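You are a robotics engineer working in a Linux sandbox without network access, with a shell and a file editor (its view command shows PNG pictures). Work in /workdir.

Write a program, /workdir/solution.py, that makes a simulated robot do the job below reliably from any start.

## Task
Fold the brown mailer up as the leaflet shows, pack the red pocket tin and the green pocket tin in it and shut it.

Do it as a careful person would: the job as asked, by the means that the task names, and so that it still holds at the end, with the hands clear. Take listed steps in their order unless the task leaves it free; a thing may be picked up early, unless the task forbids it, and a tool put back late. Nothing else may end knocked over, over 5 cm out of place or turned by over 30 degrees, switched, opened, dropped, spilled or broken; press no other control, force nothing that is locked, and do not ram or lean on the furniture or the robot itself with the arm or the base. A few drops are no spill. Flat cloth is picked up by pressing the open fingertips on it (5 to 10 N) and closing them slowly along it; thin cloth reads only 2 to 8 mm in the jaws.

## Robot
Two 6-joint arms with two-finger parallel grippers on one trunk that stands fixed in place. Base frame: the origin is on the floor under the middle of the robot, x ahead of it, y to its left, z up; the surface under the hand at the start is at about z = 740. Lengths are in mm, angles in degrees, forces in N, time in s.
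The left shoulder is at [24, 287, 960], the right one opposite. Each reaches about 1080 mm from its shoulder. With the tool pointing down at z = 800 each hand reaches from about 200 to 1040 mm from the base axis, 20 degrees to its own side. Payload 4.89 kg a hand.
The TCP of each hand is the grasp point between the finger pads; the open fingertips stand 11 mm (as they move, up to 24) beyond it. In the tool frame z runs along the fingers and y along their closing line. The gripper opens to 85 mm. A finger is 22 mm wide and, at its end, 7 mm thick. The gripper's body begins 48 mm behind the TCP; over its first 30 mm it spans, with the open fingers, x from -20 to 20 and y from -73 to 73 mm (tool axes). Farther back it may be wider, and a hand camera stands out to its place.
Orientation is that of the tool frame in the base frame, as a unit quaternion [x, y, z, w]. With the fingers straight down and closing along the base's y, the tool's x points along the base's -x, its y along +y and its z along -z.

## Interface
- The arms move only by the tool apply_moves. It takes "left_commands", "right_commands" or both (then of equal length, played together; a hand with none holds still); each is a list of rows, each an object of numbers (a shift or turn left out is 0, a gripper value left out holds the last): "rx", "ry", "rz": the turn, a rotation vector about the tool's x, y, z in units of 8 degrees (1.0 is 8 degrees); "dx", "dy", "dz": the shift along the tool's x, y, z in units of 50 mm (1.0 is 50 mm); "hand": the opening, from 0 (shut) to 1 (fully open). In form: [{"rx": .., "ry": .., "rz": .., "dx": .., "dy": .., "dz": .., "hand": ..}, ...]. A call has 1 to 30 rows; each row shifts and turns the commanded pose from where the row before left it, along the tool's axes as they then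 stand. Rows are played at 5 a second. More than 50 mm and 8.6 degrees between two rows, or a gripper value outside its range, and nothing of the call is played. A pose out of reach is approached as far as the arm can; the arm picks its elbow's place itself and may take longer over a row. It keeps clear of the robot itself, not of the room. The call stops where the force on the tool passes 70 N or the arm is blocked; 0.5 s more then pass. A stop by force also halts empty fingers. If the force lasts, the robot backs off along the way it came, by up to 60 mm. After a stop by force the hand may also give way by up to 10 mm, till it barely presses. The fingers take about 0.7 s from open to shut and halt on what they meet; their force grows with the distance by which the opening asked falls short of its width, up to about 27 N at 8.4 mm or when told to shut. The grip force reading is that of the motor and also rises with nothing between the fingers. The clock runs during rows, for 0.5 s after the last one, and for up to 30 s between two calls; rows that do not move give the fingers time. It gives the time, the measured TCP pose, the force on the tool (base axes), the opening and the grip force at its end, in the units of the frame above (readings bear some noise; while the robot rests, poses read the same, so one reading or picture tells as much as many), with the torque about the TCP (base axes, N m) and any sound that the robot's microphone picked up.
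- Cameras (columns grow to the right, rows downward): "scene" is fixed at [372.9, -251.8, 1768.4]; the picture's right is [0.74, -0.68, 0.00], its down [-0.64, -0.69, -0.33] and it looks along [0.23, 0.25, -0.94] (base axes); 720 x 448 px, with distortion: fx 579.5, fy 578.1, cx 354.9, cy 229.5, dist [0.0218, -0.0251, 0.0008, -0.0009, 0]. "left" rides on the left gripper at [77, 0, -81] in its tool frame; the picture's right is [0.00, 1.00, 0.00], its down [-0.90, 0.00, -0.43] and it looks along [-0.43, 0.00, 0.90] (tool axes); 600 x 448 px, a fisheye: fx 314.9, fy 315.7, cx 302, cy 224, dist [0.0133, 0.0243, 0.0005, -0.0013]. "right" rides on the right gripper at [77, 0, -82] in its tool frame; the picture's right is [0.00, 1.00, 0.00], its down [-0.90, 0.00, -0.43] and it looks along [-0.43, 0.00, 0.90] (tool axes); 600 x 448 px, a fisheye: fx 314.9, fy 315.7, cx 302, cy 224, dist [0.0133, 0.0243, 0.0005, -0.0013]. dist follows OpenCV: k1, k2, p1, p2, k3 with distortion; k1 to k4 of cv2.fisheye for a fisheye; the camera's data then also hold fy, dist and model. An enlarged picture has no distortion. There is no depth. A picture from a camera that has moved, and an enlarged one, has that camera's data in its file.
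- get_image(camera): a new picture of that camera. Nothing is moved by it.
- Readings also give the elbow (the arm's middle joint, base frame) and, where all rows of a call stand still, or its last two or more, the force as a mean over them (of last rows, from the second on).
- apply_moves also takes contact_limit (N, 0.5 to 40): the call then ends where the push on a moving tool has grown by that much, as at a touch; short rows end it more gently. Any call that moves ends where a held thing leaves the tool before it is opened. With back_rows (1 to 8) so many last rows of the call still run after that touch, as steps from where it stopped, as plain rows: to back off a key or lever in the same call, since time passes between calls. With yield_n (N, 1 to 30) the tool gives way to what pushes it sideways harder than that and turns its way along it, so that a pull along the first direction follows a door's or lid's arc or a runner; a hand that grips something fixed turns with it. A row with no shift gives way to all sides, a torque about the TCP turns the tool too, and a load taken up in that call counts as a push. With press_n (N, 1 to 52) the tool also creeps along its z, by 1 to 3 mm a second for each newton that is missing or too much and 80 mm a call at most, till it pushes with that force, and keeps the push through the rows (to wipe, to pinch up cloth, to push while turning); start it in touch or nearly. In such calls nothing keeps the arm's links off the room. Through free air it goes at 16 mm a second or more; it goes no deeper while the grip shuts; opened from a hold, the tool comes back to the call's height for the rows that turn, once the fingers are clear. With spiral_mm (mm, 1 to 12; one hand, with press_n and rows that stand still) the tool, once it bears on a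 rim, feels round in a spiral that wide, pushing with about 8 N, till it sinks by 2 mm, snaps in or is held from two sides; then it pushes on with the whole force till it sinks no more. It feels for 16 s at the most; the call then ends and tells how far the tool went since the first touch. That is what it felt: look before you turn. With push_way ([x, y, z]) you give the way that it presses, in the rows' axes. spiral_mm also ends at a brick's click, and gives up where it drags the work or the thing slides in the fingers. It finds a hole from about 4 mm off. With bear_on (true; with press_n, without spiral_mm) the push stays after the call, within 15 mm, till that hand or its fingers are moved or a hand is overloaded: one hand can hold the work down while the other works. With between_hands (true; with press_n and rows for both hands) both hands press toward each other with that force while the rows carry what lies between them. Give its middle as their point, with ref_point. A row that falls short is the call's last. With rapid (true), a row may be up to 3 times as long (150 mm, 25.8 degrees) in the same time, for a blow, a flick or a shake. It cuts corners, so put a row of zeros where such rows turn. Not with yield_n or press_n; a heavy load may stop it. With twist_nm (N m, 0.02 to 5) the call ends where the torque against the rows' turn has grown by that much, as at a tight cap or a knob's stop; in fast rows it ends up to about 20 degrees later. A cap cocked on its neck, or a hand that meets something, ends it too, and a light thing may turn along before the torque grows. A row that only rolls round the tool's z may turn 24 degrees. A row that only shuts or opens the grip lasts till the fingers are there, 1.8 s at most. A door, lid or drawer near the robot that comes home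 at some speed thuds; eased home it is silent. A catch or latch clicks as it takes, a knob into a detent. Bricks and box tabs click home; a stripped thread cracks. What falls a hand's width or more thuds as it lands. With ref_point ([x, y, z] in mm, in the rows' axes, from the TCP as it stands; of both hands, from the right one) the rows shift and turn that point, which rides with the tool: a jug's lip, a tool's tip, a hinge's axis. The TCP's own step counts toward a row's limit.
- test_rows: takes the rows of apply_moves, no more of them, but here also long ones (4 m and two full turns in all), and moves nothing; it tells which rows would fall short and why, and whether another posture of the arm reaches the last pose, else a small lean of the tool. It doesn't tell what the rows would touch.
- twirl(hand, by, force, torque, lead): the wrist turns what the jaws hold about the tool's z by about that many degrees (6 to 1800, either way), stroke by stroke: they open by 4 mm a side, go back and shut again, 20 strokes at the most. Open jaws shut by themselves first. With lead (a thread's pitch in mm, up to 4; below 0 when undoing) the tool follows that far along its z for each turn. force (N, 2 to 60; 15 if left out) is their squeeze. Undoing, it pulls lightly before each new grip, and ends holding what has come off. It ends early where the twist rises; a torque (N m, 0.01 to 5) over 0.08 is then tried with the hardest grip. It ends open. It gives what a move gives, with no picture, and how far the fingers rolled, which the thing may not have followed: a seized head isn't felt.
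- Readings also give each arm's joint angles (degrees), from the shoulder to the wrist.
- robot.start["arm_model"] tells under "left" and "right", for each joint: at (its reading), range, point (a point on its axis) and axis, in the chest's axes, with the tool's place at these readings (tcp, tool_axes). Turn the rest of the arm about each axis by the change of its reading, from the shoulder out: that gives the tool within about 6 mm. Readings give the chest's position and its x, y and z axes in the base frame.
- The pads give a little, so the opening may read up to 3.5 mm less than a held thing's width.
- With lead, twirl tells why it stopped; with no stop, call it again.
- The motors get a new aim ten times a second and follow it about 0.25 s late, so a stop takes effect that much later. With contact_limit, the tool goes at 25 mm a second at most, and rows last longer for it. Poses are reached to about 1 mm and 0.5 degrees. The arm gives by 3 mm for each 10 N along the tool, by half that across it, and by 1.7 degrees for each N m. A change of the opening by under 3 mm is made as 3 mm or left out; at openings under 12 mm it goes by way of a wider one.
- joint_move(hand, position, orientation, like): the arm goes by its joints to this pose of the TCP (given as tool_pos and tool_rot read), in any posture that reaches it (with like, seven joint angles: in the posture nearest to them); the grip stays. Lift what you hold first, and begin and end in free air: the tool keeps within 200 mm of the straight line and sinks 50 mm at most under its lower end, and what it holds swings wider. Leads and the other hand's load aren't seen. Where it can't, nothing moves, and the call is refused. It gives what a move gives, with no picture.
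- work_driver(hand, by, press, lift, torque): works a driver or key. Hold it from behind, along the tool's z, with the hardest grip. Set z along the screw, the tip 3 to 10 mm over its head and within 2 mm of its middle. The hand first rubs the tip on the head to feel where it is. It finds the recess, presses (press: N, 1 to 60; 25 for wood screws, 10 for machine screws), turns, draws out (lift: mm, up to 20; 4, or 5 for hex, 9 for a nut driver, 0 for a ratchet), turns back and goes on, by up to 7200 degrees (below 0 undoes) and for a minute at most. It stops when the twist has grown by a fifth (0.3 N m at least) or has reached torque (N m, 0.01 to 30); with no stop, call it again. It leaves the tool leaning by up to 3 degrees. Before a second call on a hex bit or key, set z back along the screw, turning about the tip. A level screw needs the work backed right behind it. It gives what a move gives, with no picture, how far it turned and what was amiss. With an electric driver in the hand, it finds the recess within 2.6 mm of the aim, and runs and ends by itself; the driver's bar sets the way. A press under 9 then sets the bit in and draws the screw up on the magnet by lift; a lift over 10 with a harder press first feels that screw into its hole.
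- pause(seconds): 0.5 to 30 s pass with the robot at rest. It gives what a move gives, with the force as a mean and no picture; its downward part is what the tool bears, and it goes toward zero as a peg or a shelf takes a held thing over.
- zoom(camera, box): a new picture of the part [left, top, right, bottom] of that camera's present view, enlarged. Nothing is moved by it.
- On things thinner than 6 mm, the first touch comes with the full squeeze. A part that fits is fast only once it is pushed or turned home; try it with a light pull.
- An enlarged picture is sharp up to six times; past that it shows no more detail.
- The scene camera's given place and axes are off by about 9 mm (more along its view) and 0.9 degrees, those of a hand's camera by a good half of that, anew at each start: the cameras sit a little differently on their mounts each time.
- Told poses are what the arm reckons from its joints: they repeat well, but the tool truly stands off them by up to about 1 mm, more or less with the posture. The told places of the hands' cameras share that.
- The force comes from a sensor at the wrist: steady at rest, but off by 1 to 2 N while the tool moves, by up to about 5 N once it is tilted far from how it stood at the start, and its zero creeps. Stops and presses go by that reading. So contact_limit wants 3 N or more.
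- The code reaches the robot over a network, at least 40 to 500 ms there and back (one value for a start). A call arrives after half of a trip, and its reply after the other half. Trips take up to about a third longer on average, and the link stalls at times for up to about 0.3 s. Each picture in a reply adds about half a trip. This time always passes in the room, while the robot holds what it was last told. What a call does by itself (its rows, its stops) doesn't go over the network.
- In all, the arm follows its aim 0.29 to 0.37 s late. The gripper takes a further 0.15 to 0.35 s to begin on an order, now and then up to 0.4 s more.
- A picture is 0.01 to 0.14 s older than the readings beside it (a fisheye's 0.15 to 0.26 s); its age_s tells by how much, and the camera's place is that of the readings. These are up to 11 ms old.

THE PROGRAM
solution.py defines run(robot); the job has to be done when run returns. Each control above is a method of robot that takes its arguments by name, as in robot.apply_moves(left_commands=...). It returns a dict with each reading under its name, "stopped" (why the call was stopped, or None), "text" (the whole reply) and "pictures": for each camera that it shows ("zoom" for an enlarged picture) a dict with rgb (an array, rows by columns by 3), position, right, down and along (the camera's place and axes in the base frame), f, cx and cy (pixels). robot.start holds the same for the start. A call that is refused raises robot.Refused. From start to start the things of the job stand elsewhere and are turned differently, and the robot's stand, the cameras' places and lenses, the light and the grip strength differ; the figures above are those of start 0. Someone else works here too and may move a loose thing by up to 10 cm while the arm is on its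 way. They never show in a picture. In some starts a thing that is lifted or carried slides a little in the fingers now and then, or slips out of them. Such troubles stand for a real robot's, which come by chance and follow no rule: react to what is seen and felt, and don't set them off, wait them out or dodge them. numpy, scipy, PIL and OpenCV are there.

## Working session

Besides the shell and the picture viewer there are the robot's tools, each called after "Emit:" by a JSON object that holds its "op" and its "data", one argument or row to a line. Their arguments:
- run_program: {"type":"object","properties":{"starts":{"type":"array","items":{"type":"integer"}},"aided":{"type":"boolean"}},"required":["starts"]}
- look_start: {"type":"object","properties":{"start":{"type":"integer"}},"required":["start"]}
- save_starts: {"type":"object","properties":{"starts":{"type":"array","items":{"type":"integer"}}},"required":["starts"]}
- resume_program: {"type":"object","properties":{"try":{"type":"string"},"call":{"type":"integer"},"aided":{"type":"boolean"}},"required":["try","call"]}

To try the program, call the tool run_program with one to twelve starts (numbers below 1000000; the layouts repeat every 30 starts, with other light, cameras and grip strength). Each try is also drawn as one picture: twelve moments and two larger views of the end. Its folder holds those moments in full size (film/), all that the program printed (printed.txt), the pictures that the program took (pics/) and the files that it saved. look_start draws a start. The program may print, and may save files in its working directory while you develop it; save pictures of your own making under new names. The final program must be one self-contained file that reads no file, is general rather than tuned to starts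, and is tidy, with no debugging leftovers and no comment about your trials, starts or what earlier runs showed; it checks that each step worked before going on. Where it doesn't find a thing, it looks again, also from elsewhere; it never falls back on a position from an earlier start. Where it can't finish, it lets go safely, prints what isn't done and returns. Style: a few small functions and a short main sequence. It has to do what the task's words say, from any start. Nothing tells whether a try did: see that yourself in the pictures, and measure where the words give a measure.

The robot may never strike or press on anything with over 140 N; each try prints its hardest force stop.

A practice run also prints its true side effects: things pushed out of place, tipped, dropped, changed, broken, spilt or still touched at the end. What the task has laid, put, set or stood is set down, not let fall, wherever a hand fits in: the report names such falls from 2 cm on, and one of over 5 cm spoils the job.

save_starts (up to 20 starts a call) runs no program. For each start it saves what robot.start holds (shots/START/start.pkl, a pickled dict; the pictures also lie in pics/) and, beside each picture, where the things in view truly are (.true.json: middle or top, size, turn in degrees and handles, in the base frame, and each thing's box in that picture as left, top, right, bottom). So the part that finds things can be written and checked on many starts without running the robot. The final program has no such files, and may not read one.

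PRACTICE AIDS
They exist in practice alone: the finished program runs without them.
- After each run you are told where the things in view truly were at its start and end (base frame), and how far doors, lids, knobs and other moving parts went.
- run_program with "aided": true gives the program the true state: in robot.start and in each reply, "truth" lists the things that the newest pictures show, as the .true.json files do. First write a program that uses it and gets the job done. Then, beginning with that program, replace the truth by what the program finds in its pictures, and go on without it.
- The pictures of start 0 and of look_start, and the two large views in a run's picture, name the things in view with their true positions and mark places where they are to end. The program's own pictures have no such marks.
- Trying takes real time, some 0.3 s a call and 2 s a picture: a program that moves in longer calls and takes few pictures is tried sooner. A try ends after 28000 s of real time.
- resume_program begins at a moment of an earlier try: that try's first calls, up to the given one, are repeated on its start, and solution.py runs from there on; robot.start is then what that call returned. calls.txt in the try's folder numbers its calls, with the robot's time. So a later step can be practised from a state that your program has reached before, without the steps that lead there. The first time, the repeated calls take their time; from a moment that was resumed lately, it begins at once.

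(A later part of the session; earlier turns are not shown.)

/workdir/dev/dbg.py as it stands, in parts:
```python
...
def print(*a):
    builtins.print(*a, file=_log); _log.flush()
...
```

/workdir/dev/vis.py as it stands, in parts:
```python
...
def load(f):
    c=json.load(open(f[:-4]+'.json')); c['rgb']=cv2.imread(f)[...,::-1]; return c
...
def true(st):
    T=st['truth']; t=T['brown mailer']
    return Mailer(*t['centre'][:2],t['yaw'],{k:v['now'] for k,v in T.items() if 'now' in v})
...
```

```bash
cd /workdir; cat dev/vis.py dev/chk.py dev/geom.py tmp/v5.py tmp/v4.py; ls runs; ls runs/035*; nproc; python3 -c "
import pickle
L=pickle.load(open('tmp/layouts.pkl','rb'))
for k,v in L.items(): print(k,v)
"
```

```text
exec(open('/workdir/dev/chk.py').read())
import json,pickle,time,os
def load(f):
    c=json.load(open(f[:-4]+'.json')); c['rgb']=cv2.imread(f)[...,::-1]; return c
def overlay(view,m,scale=1.5,crop=None,other=None):
    im=cv2.resize(np.ascontiguousarray(view.camera['rgb'][...,::-1]),None,fx=scale,fy=scale,interpolation=cv2.INTER_CUBIC)
    for mm,cols in ((other,((255,0,255),(255,0,255))),(m,((0,255,255),(0,0,255)))):
        if mm is None: continue
        _,_,px,_,free=view.edges(mm.panels())
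        for p,f in zip(px,free): cv2.circle(im,tuple(np.int32(np.round(((p+.5)*scale-.5)*8))),8,cols[int(f)],-1,cv2.LINE_AA,3)
    return im if crop is None else im[int(crop[1]*scale):int(crop[3]*scale),int(crop[0]*scale):int(crop[2]*scale)]
def short(k): return k if isinstance(k,str) else ''.join(w[0] for w in k[0].split()).upper()+'lr'[k[1]>0] if ' ' in k[0] else k[0][:3]+'LR'[k[1]>0]
def pairs(run):
    """(left picture, right picture, state) for each look of a run"""
    d=glob.glob('/workdir/runs/%03d_*'%run)[0]; st=pickle.load(open(d+'/states.pkl','rb'))
    calls=[(int(l.split()[0]),l.split()[3]) for l in open(d+'/calls.txt') if l[0].isdigit()]
    ns=[n for (n,c),(_,p) in zip(calls[1:],calls) if c==p=='get_image' and n in st]
    L=sorted(glob.glob(d+'/pics/*_left.png'),key=lambda f:int(os.path.basename(f).split('_')[0])); R=sorted(glob.glob(d+'/pics/*_right.png'),key=lambda f:int(os.path.basename(f).split('_')[0]))
    num=lambda f:int(os.path.basename(f).split('_')[0])
    out=[(l,next(r for r in R if num(r)>num(l))) for l in L if num(l)>0 and any(num(r)>num(l) for r in R)]
    return [(l,r,st[n]) for (l,r),n in zip(out[::-1],ns[::-1])][::-1]
def true(st):
    T=st['truth']; t=T['brown mailer']
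    return Mailer(*t['centre'][:2],t['yaw'],{k:v['now'] for k,v in T.items() if 'now' in v})
def diff(m,t,lim=2):
    return 'd[%.1f %.1f %.1f] '%(m.x-t.x,m.y-t.y,wrap(m.yaw-t.yaw))+' '.join('%s%.0f(%.0f)'%(short(k),m.folds[k],t.folds[k]) for k in m.folds if abs(m.folds[k]-t.folds[k])>lim)
import sys,glob,numpy as np,cv2
sys.path.insert(0,'/workdir/dev')
import geom
for f in sorted(glob.glob('/workdir/dev/src/*.py')): exec(compile(open(f).read(),f,'exec'))
np.set_printoptions(precision=1,suppress=True,linewidth=200)
def pan(m,folds=None):
    return {n:(R,t,PANELS[n][3]) for n,(R,t) in m.frames(folds).items()}
def nm(c): return {(a,b if isinstance(b,str) else b[0]+'LR'[b[1]>0]):v for (a,b),v in c.items()}
def rep(tag,pose,m,folds=None,other=None,near=8):
    print(tag,geom.fmt(nm(geom.clear(pose,pan(m,folds),near))),'' if other is None else '| hands %.0f'%geom.between(pose,other))
def pics(ims,cols=4):
    while len(ims)%cols: ims.append(ims[0]*0+255)
    cv2.imwrite('/workdir/tmp/m.png',np.vstack([np.hstack(ims[i:i+cols]) for i in range(0,len(ims),cols)]))
def sweep(tag,poses,m,folds,other=None,near=8):
    best={};hb=1e9
    for i,(p,F) in enumerate(zip(poses,folds)):
        for k,v in nm(geom.clear(p,pan(m,F),near)).items():
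            k=(k[0].replace('padP','pad').replace('padN','pad'),k[1])
            if v<best.get(k,(99,))[0]: best[k]=(v,i)
        if other is not None:
            hb=min(hb,geom.between(p,other))
            for k,v in nm(geom.clear(other,pan(m,F),near)).items():
                k=('H'+k[0][:3],k[1])
                if v<best.get(k,(99,))[0] and k[1] not in('base','table'): best[k]=(v,i)
    print(tag,'n=%d'%len(poses),' '.join('%s/%s:%.1f@%d'%(*k,*v) for k,v in sorted(best.items(),key=lambda x:x[1])),'' if other is None else '| hands %.0f'%hb)
"""clearance checker + painter (box frame: u,v,w with w=0 at card mid-plane)"""
import numpy as np, cv2
from scipy.spatial import cKDTree
def _box(c, h, ang=0, step=3.0):
    g = [np.linspace(-a, a, max(2, int(2 * a / step) + 1)) for a in h]
    P = np.stack(np.meshgrid(*g, indexing='ij'), -1).reshape(-1, 3)
    P = P[(np.abs(np.abs(P) - h) < 1e-6).any(1)]
    ca, sa = np.cos(ang), np.sin(ang)
    return P @ np.array([[1, 0, 0], [0, ca, sa], [0, -sa, ca]]) + c
def _link(a, b, hx, hw, step=3.0):
    a, b = np.array(a), np.array(b); d = b - a
    return _box(np.array([0, *(a + b) / 2]), np.array([hx, np.linalg.norm(d) / 2 + hw * .6, hw]), np.arctan2(d[1], d[0]), step)
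_cache = {}
def gripper(w):
    w = round(float(w), 1)
    if w in _cache: return _cache[w]
    J = np.array([7.5 + w / 2, -77.5 + np.sqrt(57.5 ** 2 - (w / 2 - 5.7) ** 2)]); tz = J[1] + 44.5
    K = J + [18, -6.5]; D = np.array([30.6, -83.5]); d = np.linalg.norm(K - D); e = (K - D) / d
    a = (31.7 ** 2 - 47.7 ** 2 + d * d) / (2 * d); hh = np.sqrt(max(0, 31.7 ** 2 - a * a))
    E = D + a * e + hh * np.array([e[1], -e[0]])
    A = np.array
    pad = np.vstack([_box(A([0, w / 2 + 2.2, tz - 18.75]), A([11, 2.2, 18.75]), 0, 1.5), _box(A([0, w / 2 + 3.5, tz - 20.5]), A([11, 3.5, 17]), 0, 2)])
    fol = np.vstack([_box(A([0, w / 2 + 6, (tz - 6.3 + J[1] - 6) / 2]), A([7.5, 6, (tz - 6.3 - J[1] + 6) / 2]), 0, 2), _link(J, K, 7.5, 6)])
    lk = np.vstack([_link(K, E, 13.5, 6), _link(D, E, 13.5, 7), _link([13.2, -77.5], J, 19.5, 6)])
    m = A([1, -1, 1]); parts = {'padP': pad, 'padN': pad * m, 'fol': np.vstack([fol, fol * m]), 'link': np.vstack([lk, lk * m])}
    th = np.linspace(0, 2 * np.pi, 48, endpoint=False)
    cyl = lambda r, z0, z1: np.vstack([np.c_[r * np.cos(th), r * np.sin(th), 0 * th + z] for z in np.arange(z0, z1 + 1, 5)])
    parts['body'] = np.vstack([_box(A([0, 0, -86]), A([28, 40, 14]), 0, 4), cyl(42, -200, -100), cyl(58, -320, -205)])
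    parts['cam'] = np.vstack([_box(A([85, 0, -95]), A([20, 18, 20]), 0, 4), _box(A([55, 0, -115]), A([22, 8, 12]), 0, 4)])
    parts['blk'] = _box(A([-42, 0, -102]), A([12, 16, 23]), 0, 4)
    _cache[w] = parts; return parts
def poly_dist(P, poly):
    a = poly; b = np.roll(poly, -1, 0); d = b - a
    t = np.clip(((P[:, None] - a) * d).sum(2) / (d * d).sum(1), 0, 1)
    dist = np.linalg.norm(P[:, None] - a - t[..., None] * d, axis=2).min(1)
    c = ((a[:, 1] > P[:, None, 1]) != (b[:, 1] > P[:, None, 1])) & (P[:, None, 0] < d[:, 0] * (P[:, None, 1] - a[:, 1]) / (d[:, 1] + 1e-12) + a[:, 0])
    return np.where(c.sum(1) % 2 == 1, 0, dist)
def clear(pose, panels, near=10, skip=()):
    """pose=(p,R,w) in box frame; panels: name->(R,t,poly). returns {(part,panel):dist}"""
    p, R, w = pose; out = {}
    for pn, P in gripper(w).items():
        W = P @ R.T + p
        if W[:, 2].min() + 1.4 < near: out[pn, 'table'] = W[:, 2].min() + 1.4
        for n, (Q, t, poly) in panels.items():
            L = (W - t) @ Q; k = (np.abs(L[:, 2]) < near + 1.4) & (L[:, :2] > poly.min(0) - near).all(1) & (L[:, :2] < poly.max(0) + near).all(1)
            if k.any():
                L = L[k]; e = poly_dist(L[:, :2], poly); z = np.abs(L[:, 2]) - 1.4
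                dd = np.where(e > 0, np.hypot(e, np.maximum(z, 0)), z).min()
                if dd < near: out[pn, n] = dd
    return {k: v for k, v in out.items() if k[1] not in skip}
def between(a, b):
    W = [np.vstack(list(gripper(w).values())) @ R.T + p for p, R, w in (a, b)]
    return cKDTree(W[0]).query(W[1][::2])[0].min()
def fmt(c): return ' '.join('%s/%s:%.1f' % (*k, v) for k, v in sorted(c.items(), key=lambda x: x[1]))
def draw(poses, panels, az=200, el=30, size=420, scale=0.9, centre=(0, 30, 70)):
    az, el = np.radians([az, el]); f = -np.array([np.sin(az) * np.cos(el), np.cos(az) * np.cos(el), np.sin(el)])
    r = np.cross(f, [0, 0, 1.0]); r /= np.linalg.norm(r); dn = np.cross(f, r); V = np.array([r, dn, f])
    pts, col = [], []
    for n, (Q, t, poly) in panels.items():
        g = np.stack(np.meshgrid(*[np.arange(poly[:, i].min(), poly[:, i].max(), .8) for i in (0, 1)]), -1).reshape(-1, 2)
        g = g[poly_dist(g, poly) == 0]; sh = .55 + .45 * abs(Q[:, 2] @ np.array([.3, -.5, .8]))
        pts.append(np.c_[g, 0 * g[:, 0]] @ Q.T + t); col.append(np.tile(np.array([110, 160, 210]) * sh, (len(g), 1)))
        e = np.vstack([np.linspace(a, b, int(np.linalg.norm(a - b) * 2) + 2) for a, b in zip(poly, np.roll(poly, -1, 0))])
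        pts.append(np.c_[e, 0 * e[:, 0]] @ Q.T + t - f * 2); col.append(np.tile([20, 40, 60], (len(e), 1)))
    for i, (p, R, w) in enumerate(poses):
        for pn, P in gripper(w).items():
            pts.append(P @ R.T + p); col.append(np.tile([(200, 60, 0), (0, 0, 200)][i % 2] if pn[:3] != 'cam' else (0, 140, 0), (len(P), 1)))
    P = (np.vstack(pts) - centre) @ V.T; C = np.vstack(col); o = np.argsort(-P[:, 2])
    xy = (P[o, :2] * scale + size / 2).astype(int); k = ((xy >= 0) & (xy < size)).all(1)
    im = np.full((size, size, 3), 245, np.uint8); im[xy[k, 1], xy[k, 0]] = C[o][k]
    return im
exec(open('/workdir/dev/vis.py').read())
L=pickle.load(open('/workdir/tmp/layouts.pkl','rb')); ims=[]; ims2=[]
ring=np.array([(cos(a),sin(a),0) for a in range(0,360,30)])
for s,k in ((1,1),(4,1),(5,1),(5,0),(14,1),(15,1),(23,1),(25,1),(3,1),(9,1),(9,0),(0,1)):
    st=pickle.load(open(f'/workdir/shots/{s}/start.pkl','rb')); v=View(st['pictures'][('left','right')[k]],np.zeros(6))
    c=vec(*L[s][4][k],758); q=v.project(c).round().astype(int)
    cr=lambda im:cv2.resize(cv2.getRectSubPix(np.ascontiguousarray(im),(70,70),tuple(map(float,q))),None,fx=2,fy=2,interpolation=cv2.INTER_CUBIC)
    ims.append(cr(v.camera['rgb'][...,::-1])); ims2.append(cr(cv2.merge([np.uint8(np.clip(128+v.red*400,0,255))]*3)))
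    print(s,q,np.round(np.percentile(v.at(v.red,v.project(c+ring*18)),[10,50,90]),2).tolist(),end='; ')
pics(ims+ims2,12)
exec(open('/workdir/dev/vis.py').read())
C0=np.diag(np.tile([1/9]*3+[1/.09]*3,2)); out={}
for s in range(30):
    st=pickle.load(open(f'/workdir/shots/{s}/start.pkl','rb')); V_=[View(st['pictures'][c],np.zeros(6)) for c in('left','right')]
    T={t['name']:t for f in glob.glob(f'/workdir/shots/{s}/pics/*.true.json') for t in (lambda d:d if isinstance(d,list) else d['things'])(json.load(open(f)))}
    t=T['brown mailer']; m,e,C=refine(Mailer(*t['centre'][:2],t['yaw']),V_,C0,[]); V_=[v.corrected(e[6*i:6*i+6]) for i,v in enumerate(V_)]
    edge=find_edge(V_); line='%2d e%s m%s %4d |'%(s,edge,np.int32(t['centre'][:2]),wrap(t['yaw']+90)); tins=[]
    for c in('red','green'):
        p,sc=find_tin(V_,c,TABLE,(750,0),560); tt=T.get(c+' pocket tin'); tins.append(tt and tt['centre'][:2])
        line+=' %s d%s %.2f'%((np.int32(tt['centre'][:2]),np.int32(np.round(p-tt['centre'][:2]-(m.x-t['centre'][0],m.y-t['centre'][1]))),sc) if tt else (None,p,sc))
    print(line.replace('.0 ',' ')); out[s]=(edge,*t['centre'][:2],t['yaw'],tins)
pickle.dump(out,open('/workdir/tmp/layouts.pkl','wb'))
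003_start2
004_start9
005_start9
006_start7
007_start7
008_start7
009_start7
010_start7
011_start7
012_start9
013_start7
014_start27
015_start9
016_start9
017_start9
018_start9
019_start9
020_start9
021_start9
022_start9
023_start9
024_start9
025_start9
026_start9
027_start9
028_start9
029_start9
030_start9
031_start9
032_start9
033_start9
034_start9
035_start9
calls.txt
film
film.png
log.txt
pics
printed.txt
solution.py
states.pkl
2
0 (np.float64(418.0), 563.0, -28.0, -121.0, [[542.0, 268.0], [707.0, -410.0]])
1 (np.float64(418.0), 568.0, 43.0, -101.0, [[762.0, 253.0], [574.0, -253.0]])
2 (np.float64(468.0), 725.0, -104.0, 61.0, [[692.0, 136.0], [680.0, -421.0]])
3 (np.float64(468.0), 686.0, 27.0, 116.0, [[665.0, 370.0], [809.0, -196.0]])
4 (np.float64(562.0), 749.0, 41.0, 101.0, [[852.0, 238.0], [766.0, -309.0]])
5 (np.float64(520.0), 747.0, -26.0, 119.0, [[805.0, 266.0], [733.0, -279.0]])
6 (np.float64(522.0), 704.0, 28.0, 89.0, [[789.0, 329.0], [983.0, -216.0]])
7 (np.float64(422.0), 584.0, 15.0, -82.0, [[674.0, 319.0], [747.0, -148.0]])
8 (np.float64(368.0), 554.0, 1.0, -127.0, [[744.0, 230.0], [615.0, -408.0]])
9 (np.float64(468.0), 554.0, -14.0, -87.0, [[617.0, 267.0], [742.0, -205.0]])
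10 (np.float64(470.0), 623.0, -65.0, -105.0, [[699.0, 201.0], [781.0, -359.0]])
11 (np.float64(418.0), 531.0, 48.0, -98.0, [[692.0, 295.0], [702.0, -192.0]])
12 (np.float64(422.0), 553.0, -131.0, -104.0, [[658.0, 168.0], [614.0, -376.0]])
13 (np.float64(368.0), 537.0, -117.0, -126.0, [[698.0, 253.0], [581.0, -511.0]])
14 (np.float64(476.0), 748.0, 12.0, 77.0, [[766.0, 469.0], [652.0, -271.0]])
15 (np.float64(518.0), 697.0, 13.0, 23.0, [[777.0, 303.0], [768.0, -293.0]])
16 (np.float64(412.0), 523.0, -44.0, -71.0, [[668.0, 372.0], [814.0, -105.0]])
17 (np.float64(472.0), 700.0, -68.0, 2.0, [[781.0, 328.0], [704.0, -285.0]])
18 (np.float64(514.0), 709.0, -62.0, 171.0, [[818.0, 203.0], [853.0, -332.0]])
19 (None, 550.0, 48.0, -127.0, [[643.0, 329.0], [797.0, -195.0]])
20 (None, 518.0, 72.0, -110.0, [[706.0, 302.0], [598.0, -289.0]])
21 (np.float64(516.0), 691.0, 45.0, -125.0, [[887.0, 328.0], [864.0, -286.0]])
22 (np.float64(524.0), 694.0, 51.0, -153.0, [[756.0, 318.0], [665.0, -464.0]])
23 (np.float64(560.0), 754.0, 91.0, -64.0, [[821.0, 391.0], [865.0, -353.0]])
24 (np.float64(466.0), 600.0, 51.0, -64.0, [[615.0, 317.0], [684.0, -269.0]])
25 (np.float64(516.0), 716.0, 23.0, -172.0, [[612.0, 357.0], [963.0, -282.0]])
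26 (np.float64(566.0), 737.0, -63.0, 27.0, [[907.0, 304.0], [876.0, -253.0]])
27 (np.float64(516.0), 645.0, -117.0, -94.0, [[658.0, 174.0], [745.0, -329.0]])
28 (np.float64(466.0), 605.0, 73.0, -76.0, [[875.0, 404.0], [836.0, -212.0]])
29 (np.float64(422.0), 613.0, -26.0, 146.0, [[527.0, 215.0], [608.0, -448.0]])
```

View /workdir/start0/pics/000_scene.png

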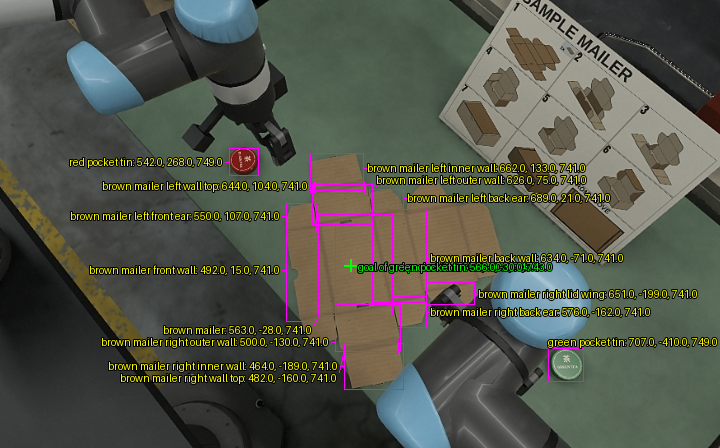

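```bash
cd /workdir; for r in 016 017 031 032 034 035; do echo == $r; grep -E "look|moved|heard|STOP" runs/${r}_*/log.txt | sed -E 's/\| L F.*//' | cut -c1-200; done; for r in 031 032 034 035; do echo == $r; sed -n '/^def known/,$p' runs/${r}_*/solution.py | tail -n +4 | cut -c1-260; done; python3 - <<'E'
import json,glob,collections
c=collections.Counter()
for f in glob.glob('shots/*/pics/*.true.json'):
    d=json.load(open(f)); d=d if isinstance(d,list) else d['things']
    for t in d:
        if not t['name'].startswith('brown mailer '): c[t['name']]+=1
print(c)
E
```

```text
== 016
#7 t23 look | [558, -15, 741] yaw -86 tilt 0 FEr=-11 front?=79 FEl=-11 
#9 t31 moved | [617, -11, 743] yaw -86 tilt 1 FEr=-11 front=78 FEl=-11 
#21 t63 look | [618, -9, 741] yaw -85 tilt 0 FEr=-11 front?=78 winR=7 FEl=-11 back?=36 
#33 t96 look | [615, -8, 741] yaw -86 tilt 0 FEr=-11 BEl=-6 BEr=-6 front?=78 winR=7 FEl=-11 back?=80 
== 017
#10 t130 look | [616, -8, 741] yaw -86 tilt 0 winR=7 BEl=-6 BEr=74 FEl=-11 FEr=77 front?=70 back?=72 
#19 t163 look | [616, -8, 741] yaw -86 tilt 0 winR=7 BEl=78 BEr=74 FEl=78 FEr=77 front?=68 back?=66 
#40 t209 look | [617, -8, 741] yaw -86 tilt 0 winR=7 innR=65 topR=39 BEl=78 BEr=74 FEl=78 FEr=78 outR=51 front?=79 back?=66 
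== 031
#55 t166 look | [616, -8, 741] yaw -86 tilt 0 winR=7 FEl=78 BEl=78 BEr=74 FEr=77 front?=68 back?=66 
== 032
  #97 {'heard': 'click'}
== 034
  #110 {'heard': 'click'}
== 035
== 031
def run(robot):
    b = begin(robot); b.robot.n = 52; known(b, front=68, back=66)
    b.look()
    for s in (1, -1): raise_side(b, s); b.look('raised')
    nudge_walls(b, 1); b.look('nudged')
    gather_walls(b, -1); tell(b, 'gathered')
    roll_side(b, 1); b.let_go(-1, 44); b.look('one')
    b.take(1, tips_at(vec(85, -10, 35), tool(0, -8)))
    roll_side(b, -1); b.let_go(1); b.look('two')
== 032
def run(robot):
    b = begin(robot)
    g, h = b.aim(1), b.aim(-1)
    for k in range(1, 9):
        b.move({1: [shifted(g, -(4 + 3 * k) * W)], -1: [shifted(h, -max(0, k - 3) * 1.5 * W)]}); tell(b, 'push%d' % k)
    b.let_go(1); tell(b, 'off')
    b.let_go(-1, 44); b.look('one')
== 034
def run(robot):
    b = begin(robot); b.robot.truth['back']['now'] = 90; b.mailer = b.robot.mailer()
    b.take(1, side_wall_pose(1))
    roll_side(b, -1, 0); b.let_go(-1); b.let_go(1); b.look('two')
    if b.mailer.folds['top', -1] < 80: return
    T = lambda c: b.robot.truth[c + ' pocket tin']['centre'][:2]
    L = lambda: print([b.mailer.local((vec(*T(c), TABLE), np.eye(3), 0))[0] for c in ('red', 'green')])
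    pack_tin(b, -1, T('red'), (-13, -4), 0); L()
    slide_tin(b, -1, (-13, -4), (-36, -5)); b.look('tin1'); L()
    pack_tin(b, 1, T('green'), (22, 13), -30); b.look('tin2'); L()
    b.take(-1, side_wall_pose(-1)); fold_tuck(b); b.let_go(-1); b.look('tuck')
    for s in (1, -1):
        b.take(-s, side_wall_pose(-s)); fold_wing(b, s); b.let_go(-s); b.look('wing')
== 035
def run(robot):
    b = begin(robot); m = b.mailer
    hold_down(b, -1)
    P = lid_path(m, -8, 80)
    b.go({1: [shifted(P[0], 15 * V), P[0]]}); trace(b, {1: P}, 4, 'lid')
    b.move({1: lid_path(m, 80, 30)}); tell(b, 'rest'); b.park(1); b.robot.get_image(camera='right'); m = b.mailer = b.robot.mailer()
    L, T = m.folds['lid'], m.folds['tuck']
    K = [(L, T), (44, 82), (47, 96), (50, 106), (52, 114), (57, 114), (62, 112), (66, 108)]
    P = [roof_pose(m, *k) for k in K]
    b.go({1: [drawn_back(P[0], 40, P[0][2] + 8), shifted(P[0], 0, P[0][2] + 8)]})
    trace(b, {1: P}, 1, 'roof'); shot(b)
    b.move({1: [shifted(P[-1], 0, 65), drawn_back(P[-1], 50, 65)]}); tell(b, 'off'); shot(b)
    Q = [against(m, 'lid', 0, 198, {'lid': f}, tool(10, -5)) for f in (45, 55, 65, 72, 80, 85, 90, 94, 98)]
    b.go({1: Q[:1]}); trace(b, {1: Q[1:]}, 1, 'press')
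    b.move({1: [shifted(Q[-1], 60 * W)]}); tell(b, 'off'); b.look('shut'); shot(b)
Counter({'brown mailer': 90, 'red pocket tin': 90, 'green pocket tin': 90, 'leaflet': 6})
```

```bash
cd /workdir; for r in 031 032 034 035; do echo == $r; grep -E " (raised|nudged|gathered|one|two|tin1|tin2|tuck|wing|rest|off|shut|clamped|pressed|picked|set) \|" runs/${r}_*/log.txt | sed -E -e 's/ tilt 0//' -e 's/(FEl|BEl|FEr|BEr)\??=[-0-9]+ //g' | cut -c1-230; done; cat runs/035*/printed.txt | head; cat shots/0/pics/000_scene.true.json | head -c 1500
```

```text
== 031
#64 t194 raised | [614, -8, 741] yaw -87 winR=7 outR=40 front?=67 back?=66 | L F[ 2.4 -1.8 -2.2] e2 w0 R F[ 0.7  0.8 -0.3] e1 w0
#73 t221 raised | [615, -9, 741] yaw -87 winR=7 outL=40 outR=40 front?=67 back?=67 | L F[ 2.1 -1.  -1.4] e1 w0 R F[ 0.3  0.4 -0.3] e0 w0
#82 t247 nudged | [614, -9, 741] yaw -87 winR=7 outL=36 outR=32 front?=79 back?=82 | L F[ 1.3 -1.5 -2.2] e1 w0 R F[ 0.5  1.  -0.3] e1 w0
#91 t264 gathered | [615, -12, 742] yaw -87 winR?=7 outL=31 outR?=32 front=81 back=79 | L F[ 0.7 -4.3 23.3] e12 w3 R F[ 0.4  0.9 -0.6] e1 w0
#93 t276 clamped | [616, -9, 741] yaw -87 innR=110 winR=7 topR=70 outL=31 outR=90 front=84 back?=81 | L F[-0.9 -1.2 17.4] e9 w3 R F[0.3 0.6 4. ] e2 w9
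#95 t282 pressed | [616, -10, 741] yaw -87 innR=61 winR=7 topR=44 outL=31 outR=49 front=85 back?=81 | L F[-0.5  0.4 16.4] e9 w3 R F[ 0.5  0.2 -0.6] e1 w0
#99 t288 one | [616, -10, 741] yaw -87 innR=61 winR=7 topR=44 outL=31 outR=49 front?=79 back?=81 | L F[ 1.3 -0.8 -2.8] e1 w0 R F[ 0.4  0.6 -0.5] e1 w0
#102 t306 clamped | [617, 61, 742] yaw -87 innR=50 winR=7 topR=34 outL=26 outR=6 front=75 back=78 | L F[ 0.6  0.4 -0.4] e1 w0 R F[ 0.4 -0.1  0. ] e1 w3
#104 t312 pressed | [618, 61, 742] yaw -87 innR=50 winR=7 topR=34 outL?=26 outR=6 front=75 back=78 | L F[ 0.6  0.6 -0.4] e1 w0 R F[ 0.3  0.5 -0.4] e1 w3
#108 t317 two | [617, 59, 741] yaw -87 innR=49 winR=7 topR=34 outL=27 outR?=17 front=75 back?=78 | L F[ 2.5 -2.1 -1. ] e1 w0 R F[ 0.2  0.6 -0.7] e1 w0
== 032
#102 t288 off | [616, -9, 741] yaw -87 innR=87 winR=7 topR=93 outL=31 outR=90 front=91 back?=81 | L F[-2.3 -2.5 19.6] e10 w3 R F[ 0.5 -0.  -0.7] e1 w30
#106 t294 one | [615, -9, 741] yaw -87 innR=87 winR=7 topR=93 outL=30 outR=90 front?=91 back?=81 | L F[ 1.6 -1.3 -2.6] e1 w0 R F[ 0.2  1.  -0.6] e1 w0
== 034
#109 t312 clamped | [615, -11, 742] yaw -87 innL=109 innR=88 winR=7 topL=72 topR=92 outL=90 outR=90 front=90 back=90 | L F[-2.1  1.   5. ] e3 w9 R F[ 3.8  1.4 -1.2] e1 w10
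#110 t315 pressed | [615, -11, 742] yaw -87 innL=90 innR=88 winR=7 topL=91 topR=92 outL=90 outR=90 front=90 back=90 | L F[-6.2 -5.7 43.8] e20 w9 R F[ 4.5  1.8 -1.4] e2 w10
#115 t322 two | [613, -11, 741] yaw -87 innL=88 innR=88 winR=7 topL=92 topR=91 outL=90 outR=90 front?=90 back?=90 | L F[ 3.  -0.6 -1.8] e1 w0 R F[ 0.6  1.1 -0.3] e1 w0
#116 t329 picked | [613, -11, 741] yaw -87 innL=88 innR?=88 winR=7 topL=92 topR=91 outL=90 outR?=90 front=90 back=90 | L F[0.9 0.6 0.8] e2 w53 R F[ 0.5  1.  -0.6] e1 w0
#117 t334 set | [613, -11, 741] yaw -87 innL=88 innR=88 winR?=7 topL=92 topR=91 outL=90 outR=90 front=90 back=90 | L F[0.7 1.  0.3] e2 w53 R F[ 0.6  1.1 -0.6] e1 w0
#124 t346 tin1 | [613, -10, 741] yaw -87 innL=88 innR=88 winR=7 topL=92 topR=91 outL=90 outR=90 front?=90 back?=90 | L F[ 1.6 -1.1 -2. ] e1 w0 R F[ 0.8  1.1 -0.8] e1 w0
#125 t353 picked | [613, -10, 741] yaw -87 innL?=88 innR=88 winR=7 topL=92 topR=91 outL=90 outR=90 front=90 back=90 | L F[ 2.3 -1.7 -1.6] e1 w0 R F[ 0.4  0.4 -0.4] e1 w54
#126 t358 set | [613, -10, 741] yaw -87 innL=88 innR=88 winR=7 topL=92 topR=91 outL=90 outR=90 front=90 back=90 | L F[ 2.5 -0.6 -1.5] e1 w0 R F[0.4 1.  1.2] e2 w54
#130 t364 tin2 | [613, -10, 741] yaw -87 innL=88 innR=88 winR=7 topL=92 topR=91 outL=90 outR=90 front?=90 back?=90 | L F[ 1.4 -0.9 -1.3] e1 w0 R F[ 0.3  1.4 -0.3] e1 w0
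#142 t395 tuck | [614, -12, 741] yaw -87 innL=89 innR=88 winR=-10 topL=90 topR=91 outL=90 outR=90 front?=90 back?=90 tuck=70 | L F[ 0.7 -0.6 -1.1] e1 w0 R F[ 1.   1.  -0.4] e1 w0
#154 t426 wing | [614, -13, 741] yaw -87 innL=90 innR=88 winR=96 topL=89 topR=91 outL=90 outR=90 front?=90 back?=90 tuck=70 | L F[ 0.8 -0.8 -1.9] e1 w0 R F[ 0.7  1.3 -0.5] e2 w0
#166 t457 wing | [615, -14, 741] yaw -87 innL=90 innR=89 winL=95 winR=96 topL=89 topR=90 outL=90 outR=90 front?=90 back?=90 tuck=70 | L F[ 2.  -1.8 -1.2] e2 w0 R F[ 0.8  1.2 -0.7] e1 w0
== 035
#172 t474 rest | [614, -14, 742] yaw -88 innL=90 innR?=89 winL=95 winR=96 topL=89 topR=90 outL=90 outR?=90 front=90 back=91 tuck=69 lid=41 | L F[ 1.3 -4.5 18.2] e9 w0 R F[-0.1  0.5 -0.7] e2 w0
#186 t501 off | [614, -14, 741] yaw -87 innL=90 innR?=89 winL=95 winR=96 topL=89 topR=90 outL=90 outR?=90 front=90 back=90 tuck=105 lid=63 | L F[ 0.6 -2.7 17.5] e9 w0 R F[ 1.5  1.  -1.1] e1 w66
#197 t519 off | [615, -14, 741] yaw -87 innL=90 innR?=89 winL=95 winR=96 topL=89 topR=90 outL=90 outR?=90 front=89 back=91 tuck=88 lid=92 | L F[ 0.5 -3.3 17.5] e9 w0 R F[ 0.2  0.1 -0.6] e2 w0
#200 t522 shut | [614, -14, 741] yaw -87 innL=90 innR=89 winL=95 winR=96 topL=89 topR=90 outL=90 outR=90 front=89 back=91 tuck=88 lid=92 | L F[ 1.8 -1.3 -1.3] e2 w0 R F[ 0.8  1.  -0.6] e1 w0
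{"time_s": 0.0, "things": [{"name": "brown mailer", "centre": [563.0, -28.0, 741.0], "size": [176.0, 103.0, 3.0], "yaw": -121.0, "tilt": 0, "foot_top_z": [740.0, 743.0], "box": [318, 214, 392, 315]}, {"name": "red pocket tin", "centre": [542.0, 268.0, 749.0], "size": [54.0, 54.0, 18.0], "yaw": -123.0, "tilt": 0, "foot_top_z": [740.0, 758.0], "box": [229, 148, 258, 175]}, {"name": "brown mailer inside", "top": [566.0, -30.0, 743.0], "size": [132.0, 76.0], "yaw": -121.0}, {"name": "green pocket tin", "centre": [707.0, -410.0, 749.0], "size": [54.0, 54.0, 18.0], "yaw": -42.0, "tilt": 0, "foot_top_z": [740.0, 758.0], "box": [548, 348, 583, 381]}, {"name": "brown mailer left front ear", "centre": [550.0, 107.0, 741.0], "handles": [[562.0, 119.0, 741.0]], "moves": "turns", "axis": [0.85, -0.52, 0.0], "pivot": [536.0, 88.0, 741.0], "now": -0.0, "shut_open": [90.0, 0.0], "box": [286, 203, 316, 231]}, {"name": "brown mailer left wall top", "centre": [644.0, 104.0, 741.0], "moves": "turns", "axis": [0.85, -0.52, 0.0], "pivot": [642.0, 101.0, 741.0], "now": -0.0, "shut_open": [90.0, 0.0], "box": [314, 181, 364, 193]}, {"name": "brown mailer left outer wall", "centre": [626.0, 75.0, 741.0], "moves": "turns", "axis": [0.85, -0.52, 0.0], "pivot": [609.0, 48.0, 741.0], "now": -0.0, "shut_open": [90.0, 0.0], "box": [312, 184, 372, 224]}, {"name": "brown mailer left inner wall", "centre": [662.0, 133.0, 741.0], "handles": [[674.0, 153.0, 741.0]], "moves": "turns", "axis": [0.85, -0.52, 0.0], 
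```

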